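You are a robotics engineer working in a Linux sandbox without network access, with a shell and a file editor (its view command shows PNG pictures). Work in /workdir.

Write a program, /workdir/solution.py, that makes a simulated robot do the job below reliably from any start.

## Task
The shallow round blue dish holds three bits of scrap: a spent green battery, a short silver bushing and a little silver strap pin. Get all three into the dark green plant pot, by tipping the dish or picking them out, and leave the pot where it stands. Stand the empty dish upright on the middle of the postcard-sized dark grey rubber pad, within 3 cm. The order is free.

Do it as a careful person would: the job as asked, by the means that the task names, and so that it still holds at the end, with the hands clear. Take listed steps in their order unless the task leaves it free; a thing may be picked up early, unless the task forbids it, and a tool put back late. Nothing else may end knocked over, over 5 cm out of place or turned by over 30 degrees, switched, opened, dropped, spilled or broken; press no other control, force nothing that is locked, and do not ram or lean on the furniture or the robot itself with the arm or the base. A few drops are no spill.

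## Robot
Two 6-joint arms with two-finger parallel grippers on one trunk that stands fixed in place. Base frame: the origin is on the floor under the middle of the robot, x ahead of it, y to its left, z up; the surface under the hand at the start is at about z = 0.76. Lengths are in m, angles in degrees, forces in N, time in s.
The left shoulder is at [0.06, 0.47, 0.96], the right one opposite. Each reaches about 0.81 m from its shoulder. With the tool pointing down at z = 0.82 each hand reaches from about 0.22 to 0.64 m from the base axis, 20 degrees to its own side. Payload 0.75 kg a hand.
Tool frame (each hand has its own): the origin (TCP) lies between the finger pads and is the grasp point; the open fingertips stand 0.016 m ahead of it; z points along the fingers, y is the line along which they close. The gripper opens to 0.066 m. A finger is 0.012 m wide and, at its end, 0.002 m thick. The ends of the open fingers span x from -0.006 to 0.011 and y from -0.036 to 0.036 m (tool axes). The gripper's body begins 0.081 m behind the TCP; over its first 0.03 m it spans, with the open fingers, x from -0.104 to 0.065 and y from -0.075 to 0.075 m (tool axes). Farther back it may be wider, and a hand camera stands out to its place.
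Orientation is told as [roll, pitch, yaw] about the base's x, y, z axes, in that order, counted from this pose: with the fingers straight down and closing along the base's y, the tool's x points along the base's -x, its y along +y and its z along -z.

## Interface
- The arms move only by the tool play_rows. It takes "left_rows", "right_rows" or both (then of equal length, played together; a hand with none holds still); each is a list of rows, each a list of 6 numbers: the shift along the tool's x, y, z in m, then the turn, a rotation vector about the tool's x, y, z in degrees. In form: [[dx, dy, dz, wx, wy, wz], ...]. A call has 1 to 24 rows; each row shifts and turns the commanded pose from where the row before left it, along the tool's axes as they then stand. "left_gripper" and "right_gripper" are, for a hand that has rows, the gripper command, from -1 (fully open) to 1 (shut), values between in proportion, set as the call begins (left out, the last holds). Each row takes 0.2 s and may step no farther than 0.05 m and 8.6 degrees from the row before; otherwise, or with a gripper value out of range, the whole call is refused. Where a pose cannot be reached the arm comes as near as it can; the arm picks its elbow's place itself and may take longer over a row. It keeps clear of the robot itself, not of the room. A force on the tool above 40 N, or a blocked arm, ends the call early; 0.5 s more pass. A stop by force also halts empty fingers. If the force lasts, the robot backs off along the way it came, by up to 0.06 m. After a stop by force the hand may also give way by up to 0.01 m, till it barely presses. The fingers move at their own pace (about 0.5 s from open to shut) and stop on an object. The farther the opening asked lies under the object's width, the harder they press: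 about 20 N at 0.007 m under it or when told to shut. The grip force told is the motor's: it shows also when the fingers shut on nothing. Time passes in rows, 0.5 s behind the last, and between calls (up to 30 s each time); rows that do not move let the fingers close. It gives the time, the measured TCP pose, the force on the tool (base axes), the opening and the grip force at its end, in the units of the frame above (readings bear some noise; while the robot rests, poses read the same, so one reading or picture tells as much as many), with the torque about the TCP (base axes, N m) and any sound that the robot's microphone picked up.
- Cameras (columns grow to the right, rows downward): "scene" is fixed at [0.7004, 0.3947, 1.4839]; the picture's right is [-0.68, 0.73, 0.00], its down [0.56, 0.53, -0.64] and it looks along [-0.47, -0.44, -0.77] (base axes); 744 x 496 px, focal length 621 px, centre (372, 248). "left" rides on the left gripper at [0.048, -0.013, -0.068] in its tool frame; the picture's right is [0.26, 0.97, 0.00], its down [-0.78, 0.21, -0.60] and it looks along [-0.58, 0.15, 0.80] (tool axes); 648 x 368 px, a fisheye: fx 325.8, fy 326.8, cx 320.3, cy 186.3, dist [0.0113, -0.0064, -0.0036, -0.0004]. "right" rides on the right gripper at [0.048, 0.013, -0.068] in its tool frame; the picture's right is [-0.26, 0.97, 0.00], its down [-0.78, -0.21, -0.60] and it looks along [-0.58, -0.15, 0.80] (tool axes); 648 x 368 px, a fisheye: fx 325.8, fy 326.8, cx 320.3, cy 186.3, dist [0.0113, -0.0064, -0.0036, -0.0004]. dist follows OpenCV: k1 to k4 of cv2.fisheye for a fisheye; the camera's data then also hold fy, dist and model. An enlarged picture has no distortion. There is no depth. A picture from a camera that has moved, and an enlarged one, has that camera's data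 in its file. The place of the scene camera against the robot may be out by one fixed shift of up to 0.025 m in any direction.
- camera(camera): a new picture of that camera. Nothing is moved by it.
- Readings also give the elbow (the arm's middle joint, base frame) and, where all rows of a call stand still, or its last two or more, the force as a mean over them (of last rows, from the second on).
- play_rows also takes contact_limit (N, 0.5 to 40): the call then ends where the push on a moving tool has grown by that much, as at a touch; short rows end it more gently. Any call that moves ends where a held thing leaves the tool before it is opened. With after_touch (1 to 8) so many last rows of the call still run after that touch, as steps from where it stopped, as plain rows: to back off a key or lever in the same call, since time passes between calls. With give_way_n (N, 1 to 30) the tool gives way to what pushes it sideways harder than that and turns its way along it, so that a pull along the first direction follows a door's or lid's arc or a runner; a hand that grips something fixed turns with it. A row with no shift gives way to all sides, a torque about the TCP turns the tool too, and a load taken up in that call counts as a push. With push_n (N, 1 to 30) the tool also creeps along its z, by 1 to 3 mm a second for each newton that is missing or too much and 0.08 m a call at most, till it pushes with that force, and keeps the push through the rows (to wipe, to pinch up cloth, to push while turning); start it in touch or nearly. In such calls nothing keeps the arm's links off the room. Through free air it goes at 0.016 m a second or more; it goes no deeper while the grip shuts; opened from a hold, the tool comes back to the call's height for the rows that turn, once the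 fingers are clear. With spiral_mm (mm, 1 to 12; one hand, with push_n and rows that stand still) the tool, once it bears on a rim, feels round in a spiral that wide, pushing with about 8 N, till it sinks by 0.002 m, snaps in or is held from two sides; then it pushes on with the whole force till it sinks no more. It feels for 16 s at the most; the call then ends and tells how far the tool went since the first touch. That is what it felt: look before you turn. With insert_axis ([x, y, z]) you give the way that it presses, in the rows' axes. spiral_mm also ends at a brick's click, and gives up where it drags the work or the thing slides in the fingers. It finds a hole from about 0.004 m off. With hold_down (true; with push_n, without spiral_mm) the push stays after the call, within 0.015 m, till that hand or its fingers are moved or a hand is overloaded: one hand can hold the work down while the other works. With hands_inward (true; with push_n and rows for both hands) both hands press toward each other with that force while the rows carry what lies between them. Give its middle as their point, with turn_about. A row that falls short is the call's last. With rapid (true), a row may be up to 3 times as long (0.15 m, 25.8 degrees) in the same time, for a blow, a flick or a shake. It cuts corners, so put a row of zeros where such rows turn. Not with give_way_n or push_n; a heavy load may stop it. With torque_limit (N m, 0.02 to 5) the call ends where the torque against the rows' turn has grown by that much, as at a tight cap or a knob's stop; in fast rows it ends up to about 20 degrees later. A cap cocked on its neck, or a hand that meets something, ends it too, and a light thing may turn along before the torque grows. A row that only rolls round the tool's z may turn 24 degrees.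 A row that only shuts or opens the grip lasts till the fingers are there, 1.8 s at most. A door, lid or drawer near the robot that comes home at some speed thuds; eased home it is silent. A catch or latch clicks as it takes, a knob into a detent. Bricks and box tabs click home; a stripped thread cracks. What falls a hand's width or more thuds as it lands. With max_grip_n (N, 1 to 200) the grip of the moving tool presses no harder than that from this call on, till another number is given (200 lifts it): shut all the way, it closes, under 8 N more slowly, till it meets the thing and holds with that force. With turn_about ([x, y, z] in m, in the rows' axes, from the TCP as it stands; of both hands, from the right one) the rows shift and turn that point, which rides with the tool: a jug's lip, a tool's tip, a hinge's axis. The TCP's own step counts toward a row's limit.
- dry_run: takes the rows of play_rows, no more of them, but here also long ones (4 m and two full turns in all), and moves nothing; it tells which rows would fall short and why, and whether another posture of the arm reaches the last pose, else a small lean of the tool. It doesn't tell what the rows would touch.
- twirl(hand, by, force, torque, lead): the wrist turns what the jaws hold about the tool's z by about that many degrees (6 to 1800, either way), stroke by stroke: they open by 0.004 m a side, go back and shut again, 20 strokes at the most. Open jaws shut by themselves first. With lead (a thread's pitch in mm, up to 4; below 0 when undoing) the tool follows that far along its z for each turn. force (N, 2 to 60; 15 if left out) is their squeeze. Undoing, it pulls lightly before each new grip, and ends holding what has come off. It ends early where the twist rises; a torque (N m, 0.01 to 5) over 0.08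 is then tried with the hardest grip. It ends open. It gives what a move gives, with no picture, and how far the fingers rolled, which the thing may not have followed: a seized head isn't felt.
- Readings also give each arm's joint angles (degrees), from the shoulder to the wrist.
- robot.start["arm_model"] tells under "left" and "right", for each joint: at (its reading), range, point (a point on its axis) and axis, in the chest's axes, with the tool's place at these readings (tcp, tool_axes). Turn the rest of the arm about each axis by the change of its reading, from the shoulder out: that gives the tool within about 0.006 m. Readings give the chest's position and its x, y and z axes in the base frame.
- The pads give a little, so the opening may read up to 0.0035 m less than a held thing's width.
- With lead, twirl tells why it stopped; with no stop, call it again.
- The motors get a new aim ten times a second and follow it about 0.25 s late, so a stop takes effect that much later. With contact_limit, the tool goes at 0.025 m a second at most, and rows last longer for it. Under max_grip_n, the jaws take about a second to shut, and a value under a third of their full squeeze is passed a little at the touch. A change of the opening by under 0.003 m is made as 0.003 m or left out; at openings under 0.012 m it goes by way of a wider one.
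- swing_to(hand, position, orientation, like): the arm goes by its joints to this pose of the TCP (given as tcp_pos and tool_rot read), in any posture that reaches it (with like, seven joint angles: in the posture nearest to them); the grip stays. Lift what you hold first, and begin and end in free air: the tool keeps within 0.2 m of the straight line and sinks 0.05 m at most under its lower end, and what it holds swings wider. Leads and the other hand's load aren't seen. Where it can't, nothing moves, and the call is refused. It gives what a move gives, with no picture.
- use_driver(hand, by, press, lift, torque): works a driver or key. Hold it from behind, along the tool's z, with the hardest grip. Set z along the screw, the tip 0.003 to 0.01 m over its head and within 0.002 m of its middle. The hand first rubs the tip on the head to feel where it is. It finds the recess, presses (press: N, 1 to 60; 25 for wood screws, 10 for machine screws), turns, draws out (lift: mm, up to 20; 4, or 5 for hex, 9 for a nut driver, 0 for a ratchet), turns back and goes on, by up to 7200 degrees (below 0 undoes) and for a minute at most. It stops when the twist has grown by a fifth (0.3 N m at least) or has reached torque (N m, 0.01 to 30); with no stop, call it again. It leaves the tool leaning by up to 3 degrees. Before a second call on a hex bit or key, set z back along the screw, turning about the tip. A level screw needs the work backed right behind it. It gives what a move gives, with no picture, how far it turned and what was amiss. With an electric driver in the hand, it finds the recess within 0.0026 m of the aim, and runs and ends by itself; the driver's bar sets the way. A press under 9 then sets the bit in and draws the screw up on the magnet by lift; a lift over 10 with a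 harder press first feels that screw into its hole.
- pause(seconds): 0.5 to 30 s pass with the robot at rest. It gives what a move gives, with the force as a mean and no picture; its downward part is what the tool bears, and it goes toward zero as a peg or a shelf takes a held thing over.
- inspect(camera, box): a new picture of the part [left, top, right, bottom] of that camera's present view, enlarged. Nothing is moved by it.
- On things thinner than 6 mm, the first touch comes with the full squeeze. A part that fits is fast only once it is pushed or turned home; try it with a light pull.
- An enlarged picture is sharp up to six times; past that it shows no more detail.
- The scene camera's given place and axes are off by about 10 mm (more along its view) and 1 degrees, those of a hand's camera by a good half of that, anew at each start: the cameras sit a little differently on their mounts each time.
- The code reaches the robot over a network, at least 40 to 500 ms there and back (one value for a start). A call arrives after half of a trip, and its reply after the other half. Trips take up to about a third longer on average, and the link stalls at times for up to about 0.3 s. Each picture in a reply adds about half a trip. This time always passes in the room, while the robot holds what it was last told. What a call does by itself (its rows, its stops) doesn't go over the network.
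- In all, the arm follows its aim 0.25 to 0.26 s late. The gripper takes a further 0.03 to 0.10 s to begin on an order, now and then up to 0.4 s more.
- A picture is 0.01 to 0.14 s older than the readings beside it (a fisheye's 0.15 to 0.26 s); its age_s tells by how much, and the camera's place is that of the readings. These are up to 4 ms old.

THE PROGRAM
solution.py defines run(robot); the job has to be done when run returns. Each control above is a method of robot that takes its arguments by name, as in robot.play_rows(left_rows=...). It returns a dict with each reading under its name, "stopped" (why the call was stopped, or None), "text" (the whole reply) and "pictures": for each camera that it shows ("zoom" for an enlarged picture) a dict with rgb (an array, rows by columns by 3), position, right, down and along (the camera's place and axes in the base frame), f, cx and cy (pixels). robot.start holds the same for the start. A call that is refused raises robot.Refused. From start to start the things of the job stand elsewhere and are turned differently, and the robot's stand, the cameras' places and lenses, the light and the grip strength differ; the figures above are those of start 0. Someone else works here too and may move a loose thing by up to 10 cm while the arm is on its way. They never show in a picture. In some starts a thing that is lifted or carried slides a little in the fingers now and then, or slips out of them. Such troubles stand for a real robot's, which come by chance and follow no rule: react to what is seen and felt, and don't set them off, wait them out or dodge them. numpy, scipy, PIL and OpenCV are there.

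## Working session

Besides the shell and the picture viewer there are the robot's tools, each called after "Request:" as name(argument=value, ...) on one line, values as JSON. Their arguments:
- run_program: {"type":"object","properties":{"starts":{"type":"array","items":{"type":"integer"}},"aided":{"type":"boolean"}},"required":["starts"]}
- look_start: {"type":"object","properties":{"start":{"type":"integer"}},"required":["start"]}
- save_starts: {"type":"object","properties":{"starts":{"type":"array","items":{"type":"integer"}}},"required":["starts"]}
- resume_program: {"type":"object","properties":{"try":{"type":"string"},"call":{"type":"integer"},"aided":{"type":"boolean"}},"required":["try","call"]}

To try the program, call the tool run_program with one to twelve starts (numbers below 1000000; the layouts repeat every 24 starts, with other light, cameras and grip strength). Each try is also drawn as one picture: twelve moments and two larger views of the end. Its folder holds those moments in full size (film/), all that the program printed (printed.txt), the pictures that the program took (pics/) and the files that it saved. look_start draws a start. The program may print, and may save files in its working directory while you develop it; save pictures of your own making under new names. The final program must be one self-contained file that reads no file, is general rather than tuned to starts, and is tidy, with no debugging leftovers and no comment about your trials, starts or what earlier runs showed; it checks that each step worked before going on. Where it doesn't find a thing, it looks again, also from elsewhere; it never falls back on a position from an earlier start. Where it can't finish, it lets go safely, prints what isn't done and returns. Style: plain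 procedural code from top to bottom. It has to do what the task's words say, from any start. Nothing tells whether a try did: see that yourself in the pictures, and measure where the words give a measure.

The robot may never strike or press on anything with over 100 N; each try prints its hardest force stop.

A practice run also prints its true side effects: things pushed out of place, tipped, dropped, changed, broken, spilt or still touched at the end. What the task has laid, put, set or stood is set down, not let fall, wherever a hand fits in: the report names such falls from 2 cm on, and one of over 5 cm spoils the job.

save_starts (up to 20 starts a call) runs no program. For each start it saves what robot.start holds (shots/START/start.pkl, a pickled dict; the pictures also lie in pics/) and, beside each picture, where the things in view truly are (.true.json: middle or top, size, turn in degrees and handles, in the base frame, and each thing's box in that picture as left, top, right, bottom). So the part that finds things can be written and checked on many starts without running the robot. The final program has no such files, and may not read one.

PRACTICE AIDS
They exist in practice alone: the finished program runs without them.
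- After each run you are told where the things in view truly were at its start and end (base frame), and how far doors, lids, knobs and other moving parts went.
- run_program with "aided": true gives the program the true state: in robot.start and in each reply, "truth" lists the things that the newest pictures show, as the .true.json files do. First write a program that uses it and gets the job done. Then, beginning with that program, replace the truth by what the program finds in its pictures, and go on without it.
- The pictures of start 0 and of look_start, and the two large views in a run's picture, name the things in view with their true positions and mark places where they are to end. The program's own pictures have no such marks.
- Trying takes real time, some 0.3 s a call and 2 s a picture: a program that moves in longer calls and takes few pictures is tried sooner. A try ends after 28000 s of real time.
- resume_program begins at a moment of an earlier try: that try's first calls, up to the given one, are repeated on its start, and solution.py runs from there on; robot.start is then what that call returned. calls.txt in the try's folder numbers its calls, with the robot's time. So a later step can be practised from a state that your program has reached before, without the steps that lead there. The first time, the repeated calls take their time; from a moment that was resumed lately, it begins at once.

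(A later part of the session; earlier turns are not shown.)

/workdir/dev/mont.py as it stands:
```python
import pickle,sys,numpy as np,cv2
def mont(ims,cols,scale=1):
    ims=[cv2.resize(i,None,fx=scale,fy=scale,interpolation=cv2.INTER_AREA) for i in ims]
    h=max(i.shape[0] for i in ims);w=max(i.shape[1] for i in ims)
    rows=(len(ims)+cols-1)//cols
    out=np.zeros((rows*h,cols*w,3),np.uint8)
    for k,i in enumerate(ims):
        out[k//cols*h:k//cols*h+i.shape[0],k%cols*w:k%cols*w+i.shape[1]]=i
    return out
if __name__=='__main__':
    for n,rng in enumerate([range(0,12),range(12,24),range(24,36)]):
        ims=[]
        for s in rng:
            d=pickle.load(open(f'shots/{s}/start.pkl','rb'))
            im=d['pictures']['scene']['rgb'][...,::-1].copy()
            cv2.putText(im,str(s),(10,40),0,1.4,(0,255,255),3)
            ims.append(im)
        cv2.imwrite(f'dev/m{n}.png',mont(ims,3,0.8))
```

```bash
cd /workdir; cat > dev/m2.py <<'E'
import pickle,json,cv2,numpy as np,sys
sys.path.insert(0,'dev')
from mont import mont
ims=[]
for s in [24,25,30,31,34,38]:
    d=pickle.load(open(f'shots/{s}/start.pkl','rb'))
    im=d['pictures']['scene']['rgb'][...,::-1].copy()
    cv2.putText(im,str(s),(10,40),0,1.4,(0,255,255),3)
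    ims.append(im)
cv2.imwrite('dev/a.png',mont(ims,3,0.7))
ims=[]
for s in range(0,12):
    d=pickle.load(open(f'shots/{s}/start.pkl','rb'))
    im=d['pictures']['scene']['rgb'][...,::-1].copy()
    t=[t for t in json.load(open(f'shots/{s}/pics/000_scene.true.json'))['things'] if t['name']=='pick dish'][0]
    b=t['box'];cx=(b[0]+b[2])//2;cy=(b[1]+b[3])//2
    c=cv2.getRectSubPix(im,(100,100),(cx,cy))
    ims.append(cv2.resize(c,None,fx=3.5,fy=3.5,interpolation=cv2.INTER_CUBIC))
cv2.imwrite('dev/b.png',mont(ims,4,1))
for s in range(24):
    T={t['name']:t for t in json.load(open(f'shots/{s}/pics/000_scene.true.json'))['things']}
    c=np.array(T['pick dish']['centre'])
    print(s,[(n,(np.array(T[n]['centre'])-c).round(3).tolist(),T[n]['yaw']) for n in ['aa battery','tuner bushing','strap pin'] if n in T])
E
python3 dev/m2.py
```

```text
0 [('aa battery', [0.012, 0.0, 0.002], -90.0), ('tuner bushing', [-0.016, -0.016, 0.003], -90.0), ('strap pin', [-0.016, 0.016, 0.0], -90.0)]
1 [('aa battery', [0.012, 0.0, 0.002], -90.0), ('tuner bushing', [-0.016, -0.016, 0.003], -90.0), ('strap pin', [-0.016, 0.016, 0.0], -90.0)]
2 [('aa battery', [0.012, 0.0, 0.002], -90.0), ('tuner bushing', [-0.016, -0.016, 0.003], -90.0), ('strap pin', [-0.016, 0.016, 0.0], -90.0)]
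3 [('aa battery', [0.012, 0.0, 0.002], -90.0), ('tuner bushing', [-0.016, -0.016, 0.003], -90.0), ('strap pin', [-0.016, 0.016, 0.0], -90.0)]
4 [('aa battery', [0.012, 0.0, 0.002], -90.0), ('tuner bushing', [-0.016, -0.016, 0.003], -90.0), ('strap pin', [-0.016, 0.016, 0.0], -90.0)]
5 [('aa battery', [0.012, 0.0, 0.002], -90.0), ('tuner bushing', [-0.016, -0.016, 0.003], -90.0), ('strap pin', [-0.016, 0.016, 0.0], -90.0)]
6 [('aa battery', [0.012, 0.0, 0.002], -90.0), ('tuner bushing', [-0.016, -0.016, 0.003], -90.0), ('strap pin', [-0.016, 0.016, 0.0], -90.0)]
7 [('aa battery', [0.012, 0.0, 0.002], -90.0), ('tuner bushing', [-0.016, -0.016, 0.003], -90.0), ('strap pin', [-0.016, 0.016, 0.0], -90.0)]
8 [('aa battery', [0.012, 0.0, 0.002], -90.0), ('tuner bushing', [-0.016, -0.016, 0.003], -90.0), ('strap pin', [-0.016, 0.016, 0.0], -90.0)]
9 [('aa battery', [0.012, 0.0, 0.002], -90.0), ('tuner bushing', [-0.016, -0.016, 0.003], -90.0), ('strap pin', [-0.016, 0.016, 0.0], -90.0)]
10 [('aa battery', [0.012, 0.0, 0.002], -90.0), ('tuner bushing', [-0.016, -0.016, 0.003], -90.0), ('strap pin', [-0.016, 0.016, 0.0], -90.0)]
11 [('aa battery', [0.012, 0.0, 0.002], -90.0), ('tuner bushing', [-0.016, -0.016, 0.003], -90.0), ('strap pin', [-0.016, 0.016, 0.0], -90.0)]
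12 [('aa battery', [0.012, 0.0, 0.002], -90.0), ('tuner bushing', [-0.016, -0.016, 0.003], -90.0), ('strap pin', [-0.016, 0.016, 0.0], -90.0)]
13 [('aa battery', [0.012, 0.0, 0.002], -90.0), ('tuner bushing', [-0.016, -0.016, 0.003], -90.0), ('strap pin', [-0.016, 0.016, 0.0], -90.0)]
14 [('aa battery', [0.012, 0.0, 0.002], -90.0), ('tuner bushing', [-0.016, -0.016, 0.003], -90.0), ('strap pin', [-0.016, 0.016, 0.0], -90.0)]
15 [('aa battery', [0.012, 0.0, 0.002], -90.0), ('tuner bushing', [-0.016, -0.016, 0.003], -90.0), ('strap pin', [-0.016, 0.016, 0.0], -90.0)]
16 [('aa battery', [0.012, 0.0, 0.002], -90.0), ('tuner bushing', [-0.016, -0.016, 0.003], -90.0), ('strap pin', [-0.016, 0.016, 0.0], -90.0)]
17 [('aa battery', [0.012, 0.0, 0.002], -90.0), ('tuner bushing', [-0.016, -0.016, 0.003], -90.0), ('strap pin', [-0.016, 0.016, 0.0], -90.0)]
18 [('aa battery', [0.012, 0.0, 0.002], -90.0), ('tuner bushing', [-0.016, -0.016, 0.003], -90.0), ('strap pin', [-0.016, 0.016, 0.0], -90.0)]
19 [('aa battery', [0.012, 0.0, 0.002], -90.0), ('tuner bushing', [-0.016, -0.016, 0.003], -90.0), ('strap pin', [-0.016, 0.016, 0.0], -90.0)]
20 [('aa battery', [0.012, 0.0, 0.002], -90.0), ('tuner bushing', [-0.016, -0.016, 0.003], -90.0), ('strap pin', [-0.016, 0.016, 0.0], -90.0)]
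21 [('aa battery', [0.012, 0.0, 0.002], -90.0), ('tuner bushing', [-0.016, -0.016, 0.003], -90.0), ('strap pin', [-0.016, 0.016, 0.0], -90.0)]
22 [('aa battery', [0.012, 0.0, 0.002], -90.0), ('tuner bushing', [-0.016, -0.016, 0.003], -90.0), ('strap pin', [-0.016, 0.016, 0.0], -90.0)]
23 [('aa battery', [0.012, 0.0, 0.002], -90.0), ('tuner bushing', [-0.016, -0.016, 0.003], -90.0), ('strap pin', [-0.016, 0.016, 0.0], -90.0)]
```

View /workdir/dev/a.png

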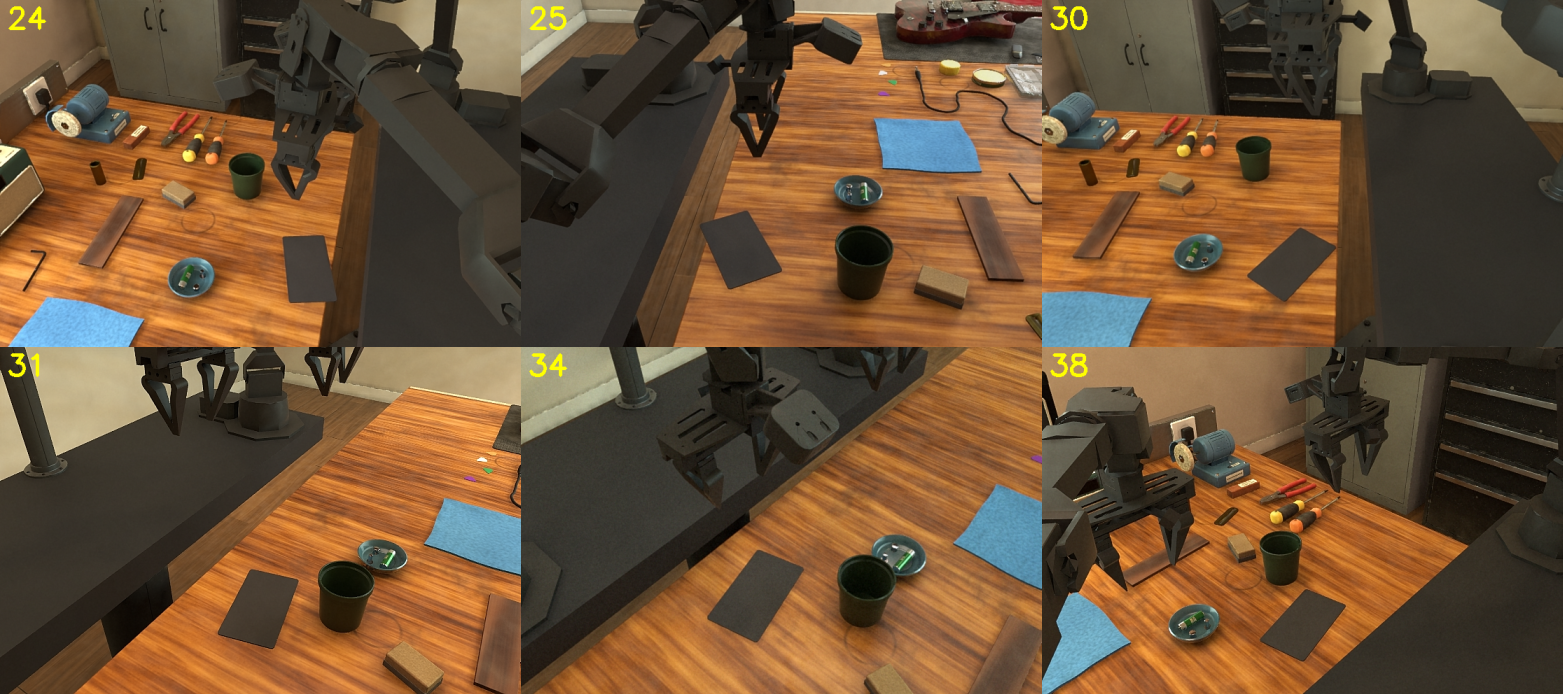

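View /workdir/dev/b.png

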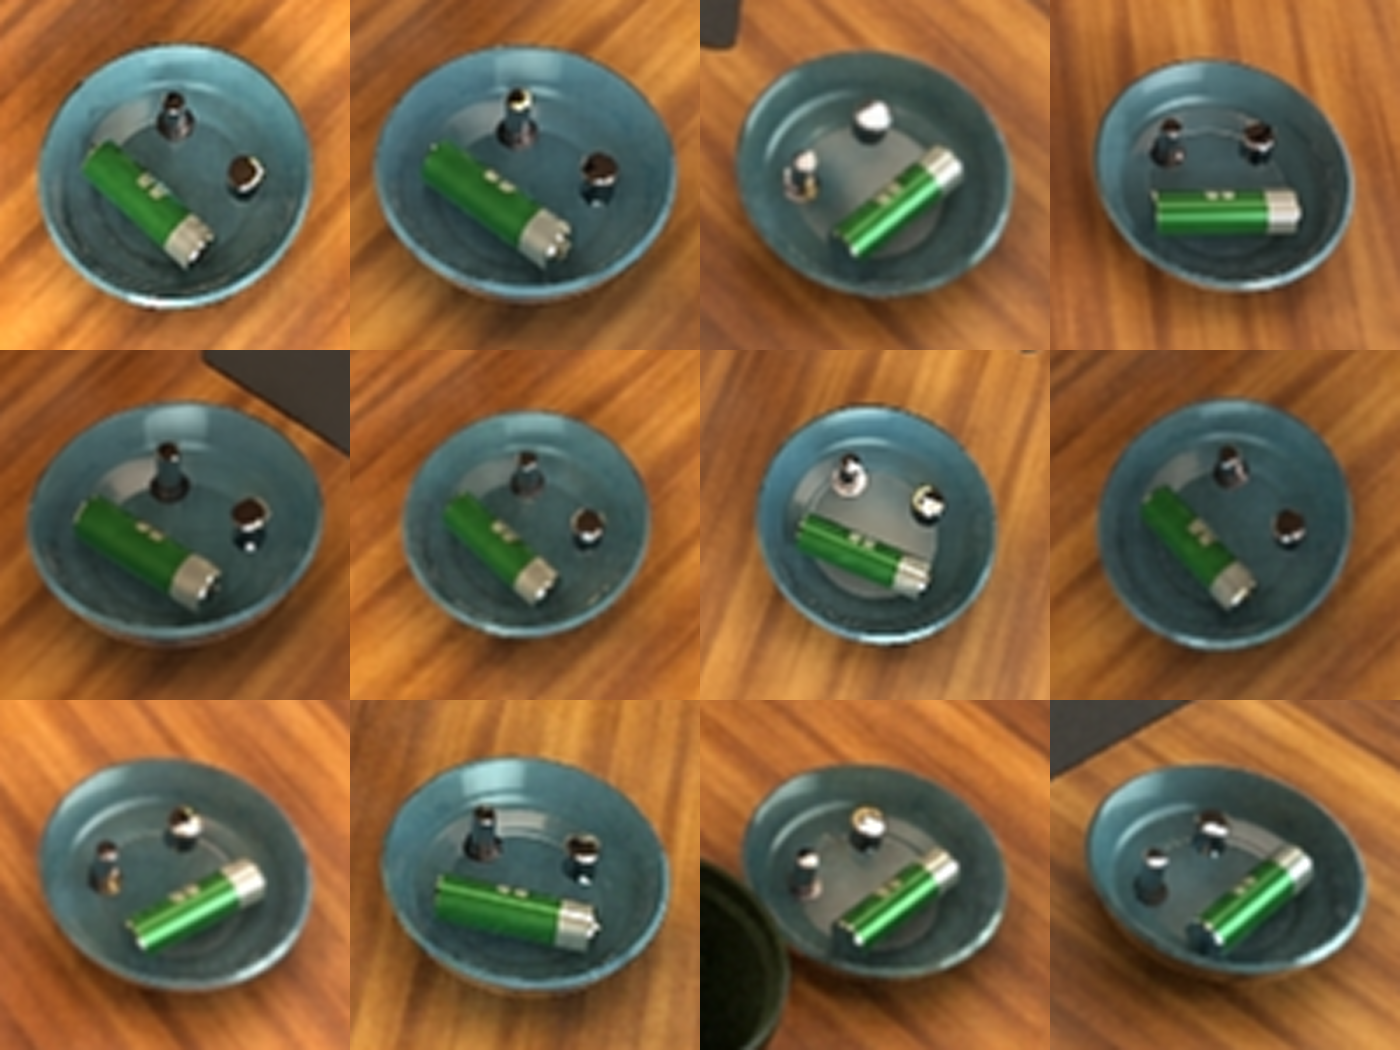

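```bash
cd /workdir; cat > dev/base.py <<'E'
import numpy as np, pickle, cv2
from scipy.spatial.transform import Rotation as Rot
HOME = np.diag([-1.0, 1.0, -1.0])
def pose(r, hand):
    return np.array(r[hand+'_tcp_pos'],float), Rot.from_euler('xyz', r[hand+'_tool_rot'], degrees=True).as_matrix() @ HOME
def rows_to(p0,R0,p1,R1,step=0.04,turn=8.0):
    rv=Rot.from_matrix(R0.T@R1).as_rotvec()
    n=int(max(1,np.ceil(np.linalg.norm(p1-p0)/step),np.ceil(np.degrees(np.linalg.norm(rv))/turn)))
    rows=[];R=R0
    for k in range(n):
        rows.append([*map(float,R.T@(p1-p0)/n),*map(float,np.degrees(rv/n))])
        R=R@Rot.from_rotvec(rv/n).as_matrix()
    return rows
def orient(yaw,pitch=0,roll=0):
    return Rot.from_euler('z',yaw,degrees=True).as_matrix()@Rot.from_euler('y',-pitch,degrees=True).as_matrix()@HOME@Rot.from_euler('z',roll,degrees=True).as_matrix()
LOG=[]
S={}
def keep(r,tag):
    LOG.append((tag,r)); pickle.dump(LOG,open('log.pkl','wb')); return r
def go(robot,hand,p,R,step=0.04,turn=8.0,**kw):
    p=np.array(p,float)
    rows=rows_to(*S[hand],p,R,step,turn)
    for i in range(0,len(rows),24):
        r=robot.play_rows(**{hand+'_rows':rows[i:i+24]},**kw)
    S[hand]=(p,R)
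    q,Q=pose(r,hand)
    print(hand,'t',r['time'],'cmd',p.round(3),'err mm',((q-p)*1000).round(1),'deg',Rot.from_matrix(Q@R.T).as_rotvec(degrees=True).round(1),'F',r[hand+'_force'],'w',r[hand+'_grip_width'],r[hand+'_gripper_force'],r['stopped'],list(r.get('pictures',{})),r[hand+'_joint angles'])
    return r
def thing(r,n):
    return [t for t in r['truth'] if t['name']==n][0]
E
cp dev/base.py solution.py; cat >> solution.py <<'E'
def run(robot):
    r=robot.start
    print(type(r['truth']), str(r['truth'])[:300])
    for h in ('left','right'): S[h]=pose(r,h)
    keep(r,'start')
    d=np.array(thing(r,'pick dish')['centre'])
    go(robot,'right',[0.3,-0.35,1.05],orient(0))
    r=go(robot,'left',d+[-0.03,0.02,0.15],orient(-30))
    print(r['text']); print(r.keys())
    keep(robot.camera(camera='left'),'a')
    r=robot.play_rows(left_rows=[[0]*6]); print(r['left_tcp_pos'],r['time'])
    r=robot.play_rows(left_rows=[[0]*6]); print(r['left_tcp_pos'],r['time'])
    r=go(robot,'left',d+[-0.0,0.0,0.08],orient(-30))
    keep(robot.camera(camera='left'),'b')
    r=go(robot,'left',d+[-0.0,0.0,0.05],orient(-30),left_gripper=0.0)
    r=keep(robot.camera(camera='left'),'c')
    print(r['text']); print(r.keys())
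    r=keep(robot.inspect(camera='left',box=[200,20,440,240]),'zoom')
    print(r['text']); print({k:(v if k!='rgb' else v.shape) for k,v in r['pictures']['zoom'].items()})
    r=go(robot,'left',d+[-0.0,0.0,0.05],orient(-30),left_gripper=1.0)
    r=robot.pause(seconds=0.5)
    keep(robot.camera(camera='left'),'d')
    r=go(robot,'left',d+[-0.06,0.04,0.08],orient(-30,30),left_gripper=-1.0)
    keep(robot.camera(camera='left'),'e')
    r=go(robot,'left',d+[-0.06,0.04,0.08],orient(-30,30,90),left_gripper=-1.0)
    keep(robot.camera(camera='left'),'f')
    r=go(robot,'left',d+[-0.045,0.03,0.05],orient(-30,30,90),left_gripper=0.0)
    keep(robot.camera(camera='left'),'g')
    r=keep(robot.inspect(camera='scene',box=[290,390,390,490]),'zoom')
    print(r['text']); print({k:(v if k!='rgb' else v.shape) for k,v in r['pictures']['zoom'].items()})
    r=robot.dry_run(left_rows=[[0,0,0.02,0,0,0],[0,-0.6,0.0,0,0,0]]); print(r)
E
```

```text
(no output)
```

Request:
run_program(starts=[0], aided=true)

```text
start 0: the program ran to its end; ended at 26 s after 21 calls; force stops 0; side effects: none; picture: runs/003_start0/film.png
truly, at the start (base frame, m): aa battery middle [0.512, 0.18, 0.774], turned -90.0 degrees; plant pot middle [0.47, -0.097, 0.803], turned 5.0 degrees; tuner bushing middle [0.484, 0.164, 0.775], turned -90.0 degrees; strap pin middle [0.484, 0.196, 0.772], turned -90.0 degrees; pick dish middle [0.5, 0.18, 0.772], turned -90.0 degrees; parts pad middle [0.288, 0.084, 0.761], turned 107.0 degrees; sanding block middle [0.62, -0.03, 0.773], turned -20.0 degrees; cross screwdriver middle [0.6, -0.26, 0.775], turned -82.0 degrees; flat screwdriver middle [0.655, -0.26, 0.775], turned -86.0 degrees
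truly, at the end (base frame, m): aa battery middle [0.512, 0.18, 0.774], turned -90.0 degrees; plant pot middle [0.47, -0.097, 0.803], turned 5.0 degrees; tuner bushing middle [0.484, 0.164, 0.775], turned -90.0 degrees; strap pin middle [0.484, 0.196, 0.772], turned -90.0 degrees; pick dish middle [0.5, 0.18, 0.772], turned -90.0 degrees; parts pad middle [0.288, 0.084, 0.761], turned 107.0 degrees; buffing cloth middle [0.653, 0.378, 0.763], its own corners [[0.546, 0.474, 0.763], [0.554, 0.278, 0.763], [0.753, 0.285, 0.763], [0.745, 0.482, 0.763]], 100% lying open; sanding block middle [0.62, -0.03, 0.773], turned -20.0 degrees; rosewood blank middle [0.72, 0.1, 0.763], turned -87.0 degrees; hex key middle [0.83, 0.24, 0.762], turned -80.0 degrees; cross screwdriver middle [0.6, -0.26, 0.775], turned -82.0 degrees; brass control plate middle [0.76, -0.1, 0.761], turned -70.0 degrees; brass slide middle [0.83, -0.03, 0.79], turned -90.0 degrees
44, 3)}
{'stopped': None, 'text': "left hand would fall short: row 2 (row 2: the arm can't take that pose from this posture; short by 0.536 m and 0.0 degrees; no clear posture reaches the last pose from here)", 'left hand would fall short': "row 2 (row 2: the arm can't take that pose from this posture; short by 0.536 m and 0.0 degrees; no clear posture reaches the last pose from here)", 'truth': [{'name': 'aa battery', 'centre': [0.512, 0.18, 0.774], 'size': [0.05, 0.014, 0.015], 'yaw': -90.0, 'tilt': 0, 'foot_top_z': [0.767, 0.781]}, {'name': 'plant pot', 'centre': [0.47, -0.097, 0.803], 'size': [0.084, 0.082, 0.085], 'yaw': 5.0, 'tilt': 0, 'foot_top_z': [0.76, 0.845]}, {'name': 'tuner bushing', 'centre': [0.484, 0.164, 0.775], 'size': [0.013, 0.013, 0.017], 'yaw': -90.0, 'tilt': 0, 'foot_top_z': [0.767, 0.784]}, {'name': 'strap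 pin', 'centre': [0.484, 0.196, 0.772], 'size': [0.012, 0.012, 0.011], 'yaw': -90.0, 'tilt': 0, 'foot_top_z': [0.767, 0.778]}, {'name': 'pick dish', 'centre': [0.5, 0.18, 0.772], 'size': [0.09, 0.088, 0.024], 'yaw': -90.0, 'tilt': 0, 'foot_top_z': [0.76, 0.784]}, {'name': 'parts pad', 'centre': [0.288, 0.084, 0.761], 'size': [0.16, 0.092, 0.002], 'yaw': 107.0, 'tilt': 0, 'foot_top_z': [0.76, 0.762]}, {'name': 'buffing cloth', 'centre': [0.653, 0.378, 0.763], 'corners': [[0.753, 0.285, 0.763], [0.745, 0.482, 0.763], [0.546, 0.474, 0.763], [0.554, 0.278, 0.763]], 'top_z': 0.765, 'own_corners': [[0.546, 0.474, 0.763], [0.554, 0.278, 0.763], [0.753, 0.285, 0.763], [0.745, 0.482, 0.763]], 'lies_open': 1.0}, {'name': 'sanding block', 'centre': [0.62, -0.03, 0.773], 'size': [0.071, 0.041, 0.026], 'yaw': -20.0, 'tilt': 0, 'foot_top_z': [0.76, 0.786]}, {'name': 'rosewood blank', 'centre': [0.72, 0.1, 0.763], 'size': [0.2, 0.054, 0.007], 'yaw': -87.0, 'tilt': 0, 'foot_top_z': [0.76, 0.767]}, {'name': 'hex key', 'centre': [0.83, 0.24, 0.762], 'size': [0.095, 0.036, 0.005], 'yaw': -80.0, 'tilt': 0, 'foot_top_z': [0.76, 0.765], 'handles': [[0.814, 0.247, 0.762]]}, {'name': 'cross screwdriver', 'centre': [0.6, -0.26, 0.775], 'size': [0.204, 0.034, 0.031], 'yaw': -82.0, 'tilt': 0, 'foot_top_z': [0.76, 0.791], 'handles': [[0.592, -0.204, 0.775]]}, {'name': 'brass control plate', 'centre': [0.76, -0.1, 0.761], 'size': [0.084, 0.028, 0.003], 'yaw': -70.0, 'tilt': 0, 'foot_top_z': [0.76, 0.763]}, {'name': 'brass slide', 'centre': [0.83, -0.03, 0.79], 'size': [0.025, 0.025, 0.06], 'yaw': -90.0, 'tilt': 0, 'foot_top_z': [0.76, 0.82]}], 'pictures': {}}
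```

```bash
cd /workdir; R=runs/003_start0; ls $R $R/pics; cut -c1-330 $R/printed.txt | head -70; cat $R/calls.txt | cut -c1-150
```

```text
runs/003_start0:
calls.txt
film
film.png
log.pkl
pics
printed.txt
solution.py

runs/003_start0/pics:
000_left.json
000_left.png
000_right.json
000_right.png
000_scene.json
000_scene.png
003_left.json
003_left.png
008_left.json
008_left.png
011_left.json
011_left.png
012_zoom.json
012_zoom.png
015_left.json
015_left.png
018_left.json
018_left.png
020_left.json
020_left.png
023_left.json
023_left.png
024_zoom.json
024_zoom.png
<class 'list'> [{'name': 'aa battery', 'centre': [0.512, 0.18, 0.774], 'size': [0.05, 0.014, 0.015], 'yaw': -90.0, 'tilt': 0, 'foot_top_z': [0.767, 0.781]}, {'name': 'plant pot', 'centre': [0.47, -0.097, 0.803], 'size': [0.084, 0.082, 0.085], 'yaw': 5.0, 'tilt': 0, 'foot_top_z': [0.76, 0.845]}, {'name': 'tuner bus
right t 2.6 cmd [ 0.3  -0.35  1.05] err mm [ 2.3  2.4 -3. ] deg [0.4 0.3 0.1] F [11.8, 6.0, 2.0] w 0.0659 0.1 None [] [26.4, -16.4, 0.0, 109.8, 0.5, 86.7, 26.2]
left t 5.0 cmd [0.47  0.2   0.922] err mm [-5.3  0.6  2. ] deg [0.5 0.4 0.1] F [-16.1, 9.3, -2.0] w 0.0659 0.1 None [] [33.7, 28.8, 0.0, 74.7, -0.1, 77.1, 3.8]
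time: 5.0
left_tcp_pos: [0.4647, 0.2006, 0.924]
left_tool_rot: [0.2, 0.6, -29.9]
left_force: [-16.1, 9.3, -2.0]
left_ft_torque: [0.16, 0.43, 0.08]
left_grip_width: 0.0659
left_gripper_force: 0.1
left_joint angles: [33.7, 28.8, 0.0, 74.7, -0.1, 77.1, 3.8]
left_elbow: [0.2238, 0.3611, 1.1939]
right_tcp_pos: [0.3018, -0.3489, 1.0465]
right_tool_rot: [0.5, 0.4, 0.0]
right_force: [10.5, 6.5, 1.0]
right_ft_torque: [0.04, -0.29, -0.02]
right_grip_width: 0.0659
right_gripper_force: 0.2
right_joint angles: [26.2, -16.5, 0.0, 110.0, 0.6, 86.7, 26.1]
right_elbow: [0.0349, -0.483, 1.2649]
left joints allow a turn about the tool's z of: [170.0, -170.0]
chest position: [-0.0001, -0.0001, 0.96]
chest axes: [[1.0, 0.0, 0.0], [0.0, 1.0, 0.0], [0.0, 0.0, 1.0]]
dict_keys(['stopped', 'text', 'time', 'left_tcp_pos', 'left_tool_rot', 'left_force', 'left_ft_torque', 'left_grip_width', 'left_gripper_force', 'left_joint angles', 'left_elbow', 'right_tcp_pos', 'right_tool_rot', 'right_force', 'right_ft_torque', 'right_grip_width', 'right_gripper_force', 'right_joint angles', 'right_elbow', "l
[0.4673, 0.2005, 0.9236] 6.7
[0.4676, 0.2005, 0.9236] 7.9
left t 9.2 cmd [0.5   0.18  0.852] err mm [-3.1  1.1  2.1] deg [ 0.4  0.6 -0. ] F [-18.8, 12.0, 0.5] w 0.0659 0.0 None [] [33.4, 40.8, 0.0, 67.4, 0.1, 72.4, 3.4]
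left t 11.5 cmd [0.5   0.18  0.822] err mm [ 2.3 -2.4  5.9] deg [-0.3 -0.4 -0. ] F [4.7, -2.8, 5.9] w 0.033 0.2 None [] [33.4, 43.3, 0.0, 68.1, 0.1, 68.1, 3.4]
taken
dict_keys(['stopped', 'text', 'taken', 'truth', 'pictures'])
2.35 times; it has an f, cx and cy of its own
{'position': array([0.4541, 0.1914, 0.896 ]), 'right': array([ 0.2619,  0.9651, -0.0037]), 'down': array([ 0.7707, -0.2069,  0.6027]), 'along': array([ 0.5809, -0.1607, -0.798 ]), 'f': 764.2, 'cx': 324.9, 'cy': 481.6, 'age_s': 0.237, 'rgb': (648, 648, 3)}
left t 14.2 cmd [0.5   0.18  0.822] err mm [ 1.6 -1.8  5. ] deg [-0.3 -0.3 -0. ] F [3.2, -3.3, 5.7] w 0.0 15.0 None [] [33.4, 43.4, 0.0, 68.2, 0.1, 68.1, 3.4]
left t 18.1 cmd [0.44  0.22  0.852] err mm [ 0.8  0.8 -9.6] deg [0.8 1.5 0.2] F [14.0, -8.0, -4.4] w 0.0656 0.1 None [] [34.1, 17.4, 0.0, 117.1, -6.9, 17.4, 10.3]
left t 22.1 cmd [0.44  0.22  0.852] err mm [-0.6  1.8 -9.6] deg [0.5 1.1 0.8] F [9.7, -7.1, -5.9] w 0.0656 0.0 None [] [34.2, 17.1, 0.0, 117.8, -8.2, 16.6, -77.7]
left t 24.4 cmd [0.455 0.21  0.822] err mm [-2.6  2.5  1. ] deg [0.3 0.4 0.2] F [-10.5, 8.5, 5.8] w 0.0326 0.1 None [] [34.3, 21.8, 0.0, 115.2, -9.8, 13.7, -76.7]
4.96 times; it has an f, cx and cy of its own
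{'position': array([0.7004, 0.3947, 1.4839]), 'right': array([-0.6833,  0.7301,  0.    ]), 'down': array([ 0.5615,  0.5255, -0.6391]), 'along': array([-0.4666, -0.4367, -0.7691]), 'f': 3082.0, 'cx': 530.7, 'cy': -704.3, 'age_s': 0.037, 'rgb': (496, 744, 3)}
{'stopped': None, 'text': "left hand would fall short: row 2 (row 2: the arm can't take that pose from this posture; short by 0.536 m and 0.0 degrees; no clear posture reaches the last pose from here)", 'left hand would fall short': "row 2 (row 2: the arm can't take that pose from this posture; short by 0.536 m and 0.0 degrees; 
1 2.6 s play_rows
2 5.0 s play_rows
3 5.4 s camera
4 6.7 s play_rows
5 7.9 s play_rows
6 9.2 s play_rows
7 9.6 s camera
8 11.5 s play_rows
9 12.0 s camera
10 12.6 s inspect
11 14.2 s play_rows
12 15.6 s pause
13 16.1 s camera
14 18.1 s play_rows
15 18.5 s camera
16 22.1 s play_rows
17 22.5 s camera
18 24.4 s play_rows
19 24.8 s camera
20 25.5 s inspect
21 26.2 s dry_run
```

```bash
cd /workdir; cat > dev/pm.py <<'E'
import sys,glob,cv2
sys.path.insert(0,'/workdir/dev')
from mont import mont
# usage: pm.py out cols scale files...
out,cols,sc=sys.argv[1],int(sys.argv[2]),float(sys.argv[3])
ims=[]
for f in sys.argv[4:]:
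    im=cv2.imread(f)
    if im.shape[0]>500: im=cv2.resize(im,None,fx=496/im.shape[0],fy=496/im.shape[0],interpolation=cv2.INTER_AREA)
    cv2.putText(im,f.split('/')[-1][:-4],(5,22),0,0.7,(0,255,255),2)
    ims.append(im)
cv2.imwrite(out,mont(ims,cols,sc))
E
R=runs/003_start0/pics; python3 dev/pm.py dev/a.png 3 0.9 $R/0{03,08,11,15,18,20,23}_left.png $R/*zoom.png
```

```text
(no output)
```

View /workdir/dev/a.png

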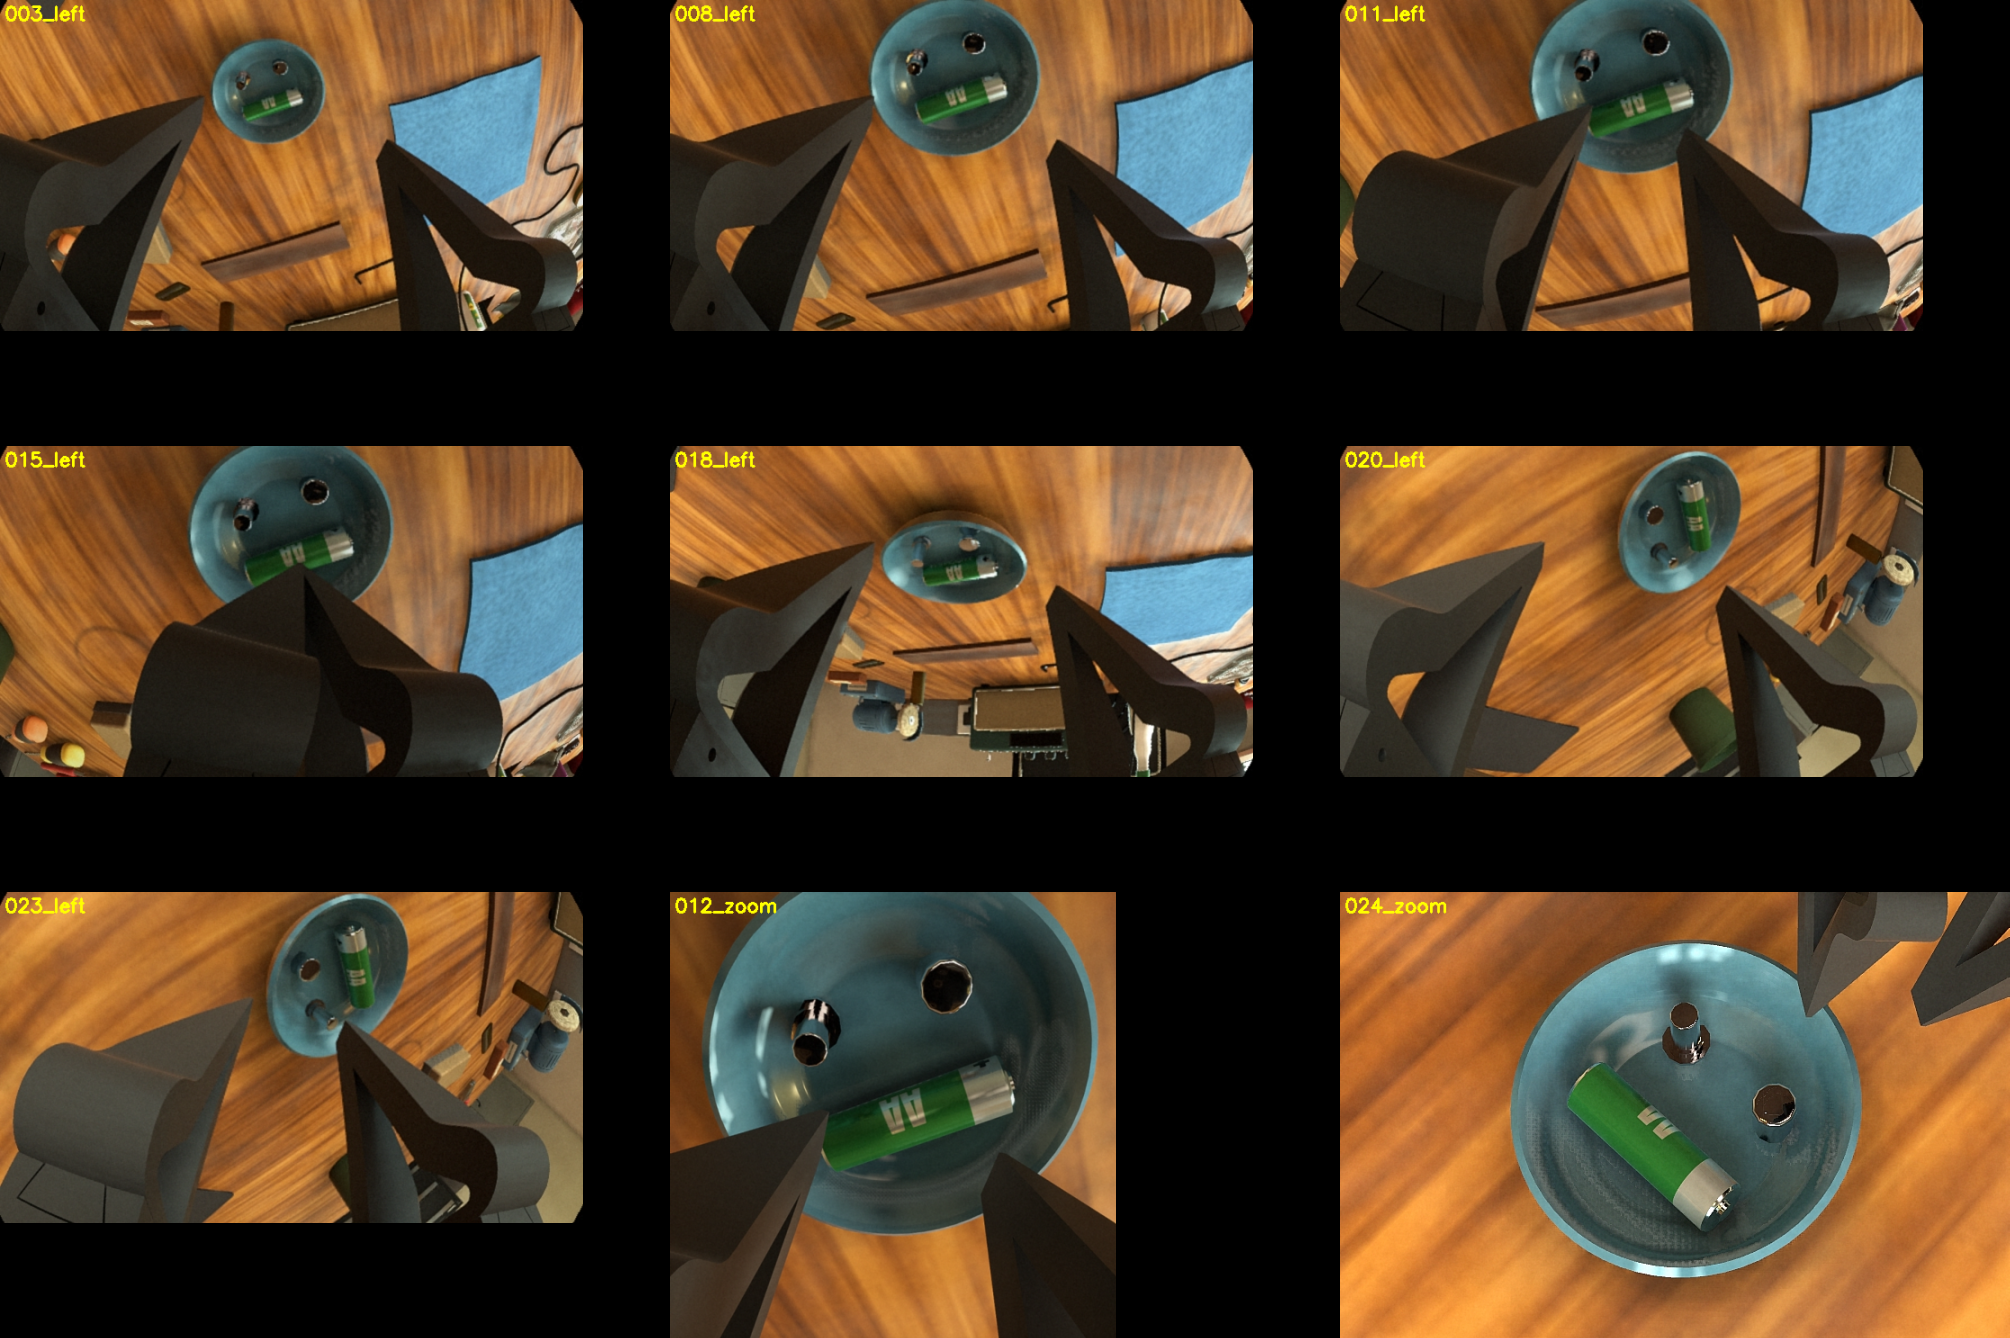

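```bash
cd /workdir; cat > dev/c1.py <<'E'
import pickle,json,cv2,numpy as np,sys
sys.path.insert(0,'dev')
from mont import mont
from base import *
ims=[]
for s in range(40):
    d=pickle.load(open(f'shots/{s}/start.pkl','rb'))
    o=[]
    for h in ['left','right']:
        p,R=pose(d,h);c=d['pictures'][h]
        o+=[(R.T@(c['position']-p)).round(3),(R.T@c['along']).round(2),(R.T@c['right']).round(2),c['f'],c['cx'],c['cy'],c['rgb'].shape[:2],c.get('model')]
    if s<14: print(s,*o[:8],'|',o[8],o[11],'| scene',d['pictures']['scene']['f'],d['pictures']['scene']['rgb'].shape[:2],d['pictures']['scene'].get('dist'),d['left_tcp_pos'],d['right_tcp_pos'])
    if s<12: ims.append(d['pictures']['left' if s%2 else 'right']['rgb'][...,::-1])
cv2.imwrite('dev/a.png',mont(ims,3,0.75))
E
python3 dev/c1.py
```

```text
0 [ 0.048 -0.012 -0.069] [-0.58  0.15  0.8 ] [0.26 0.97 0.  ] 325.8 320.3 186.3 (368, 648) fisheye | [ 0.049  0.012 -0.068] 325.8 | scene 621.4 (496, 744) None [0.3086, 0.2834, 1.1261] [0.3517, -0.0412, 1.0304]
1 [ 0.048 -0.012 -0.069] [-0.58  0.15  0.8 ] [0.26 0.97 0.  ] 325.8 320.3 186.3 (368, 648) fisheye | [ 0.048  0.011 -0.068] 325.8 | scene 610.3 (496, 744) None [0.3375, 0.2476, 1.0915] [0.2837, -0.0601, 1.0702]
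2 [ 0.047 -0.012 -0.069] [-0.58  0.15  0.8 ] [0.25 0.97 0.  ] 325.8 320.3 186.3 (368, 648) fisheye | [ 0.05   0.013 -0.068] 325.8 | scene 681.4 (496, 744) None [0.3095, 0.1731, 1.057] [0.2856, -0.0543, 1.0822]
3 [ 0.047 -0.012 -0.069] [-0.58  0.15  0.8 ] [0.25 0.97 0.  ] 325.8 320.3 186.3 (368, 648) fisheye | [ 0.049  0.013 -0.068] 325.8 | scene 583.2 (496, 744) None [0.2686, 0.231, 1.1621] [0.2898, -0.0098, 1.0295]
4 [ 0.048 -0.012 -0.069] [-0.58  0.15  0.8 ] [0.26 0.97 0.  ] 325.8 320.3 186.3 (368, 648) fisheye | [ 0.048  0.011 -0.068] 325.8 | scene 600.8 (496, 744) None [0.3175, 0.158, 1.0519] [0.3389, -0.1029, 1.0308]
5 [ 0.048 -0.012 -0.069] [-0.58  0.15  0.8 ] [ 0.25  0.97 -0.  ] 325.8 320.3 186.3 (368, 648) fisheye | [ 0.048  0.011 -0.067] 325.8 | scene 565.4 (496, 744) None [0.3356, 0.2504, 1.0327] [0.3333, -0.1188, 1.0312]
6 [ 0.048 -0.013 -0.069] [-0.58  0.15  0.8 ] [0.26 0.97 0.  ] 325.8 320.3 186.3 (368, 648) fisheye | [ 0.047  0.011 -0.068] 325.8 | scene 542.2 (496, 744) None [0.279, 0.2183, 1.1405] [0.2897, -0.0116, 1.0298]
7 [ 0.047 -0.013 -0.069] [-0.58  0.15  0.8 ] [0.26 0.97 0.  ] 325.8 320.3 186.3 (368, 648) fisheye | [ 0.046  0.013 -0.067] 325.8 | scene 627.4 (496, 744) None [0.3671, 0.3352, 1.0697] [0.3433, -0.0866, 1.0306]
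8 [ 0.048 -0.012 -0.069] [-0.58  0.15  0.8 ] [0.26 0.97 0.  ] 325.8 320.3 186.3 (368, 648) fisheye | [ 0.049  0.012 -0.068] 325.8 | scene 641.9 (496, 744) None [0.3298, 0.1286, 1.0312] [0.3261, -0.1378, 1.0313]
9 [ 0.047 -0.012 -0.069] [-0.58  0.15  0.8 ] [ 0.26  0.97 -0.  ] 325.8 320.3 186.3 (368, 648) fisheye | [ 0.049  0.013 -0.068] 325.8 | scene 624.2 (496, 744) None [0.3376, 0.2469, 1.0942] [0.2875, -0.0396, 1.0783]
10 [ 0.048 -0.013 -0.069] [-0.58  0.15  0.8 ] [ 0.26  0.97 -0.  ] 325.8 320.3 186.3 (368, 648) fisheye | [ 0.047  0.011 -0.068] 325.8 | scene 658.2 (496, 744) None [0.33, 0.1294, 1.0552] [0.3545, -0.2218, 1.0323]
11 [ 0.047 -0.012 -0.069] [-0.58  0.15  0.8 ] [ 0.26  0.97 -0.  ] 325.8 320.3 186.3 (368, 648) fisheye | [ 0.049  0.013 -0.067] 325.8 | scene 660.7 (496, 744) None [0.3556, 0.2216, 1.069] [0.3332, -0.1196, 1.0312]
12 [ 0.047 -0.013 -0.069] [-0.58  0.15  0.8 ] [0.26 0.97 0.  ] 325.8 320.3 186.3 (368, 648) fisheye | [ 0.047  0.014 -0.068] 325.8 | scene 591.4 (496, 744) None [0.3347, 0.251, 1.0806] [0.3489, -0.0572, 1.0299]
13 [ 0.047 -0.013 -0.069] [-0.58  0.15  0.8 ] [0.26 0.97 0.  ] 325.8 320.3 186.3 (368, 648) fisheye | [ 0.047  0.014 -0.067] 325.8 | scene 676.9 (496, 744) None [0.3656, 0.2027, 1.0319] [0.2792, -0.078, 1.0562]
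```

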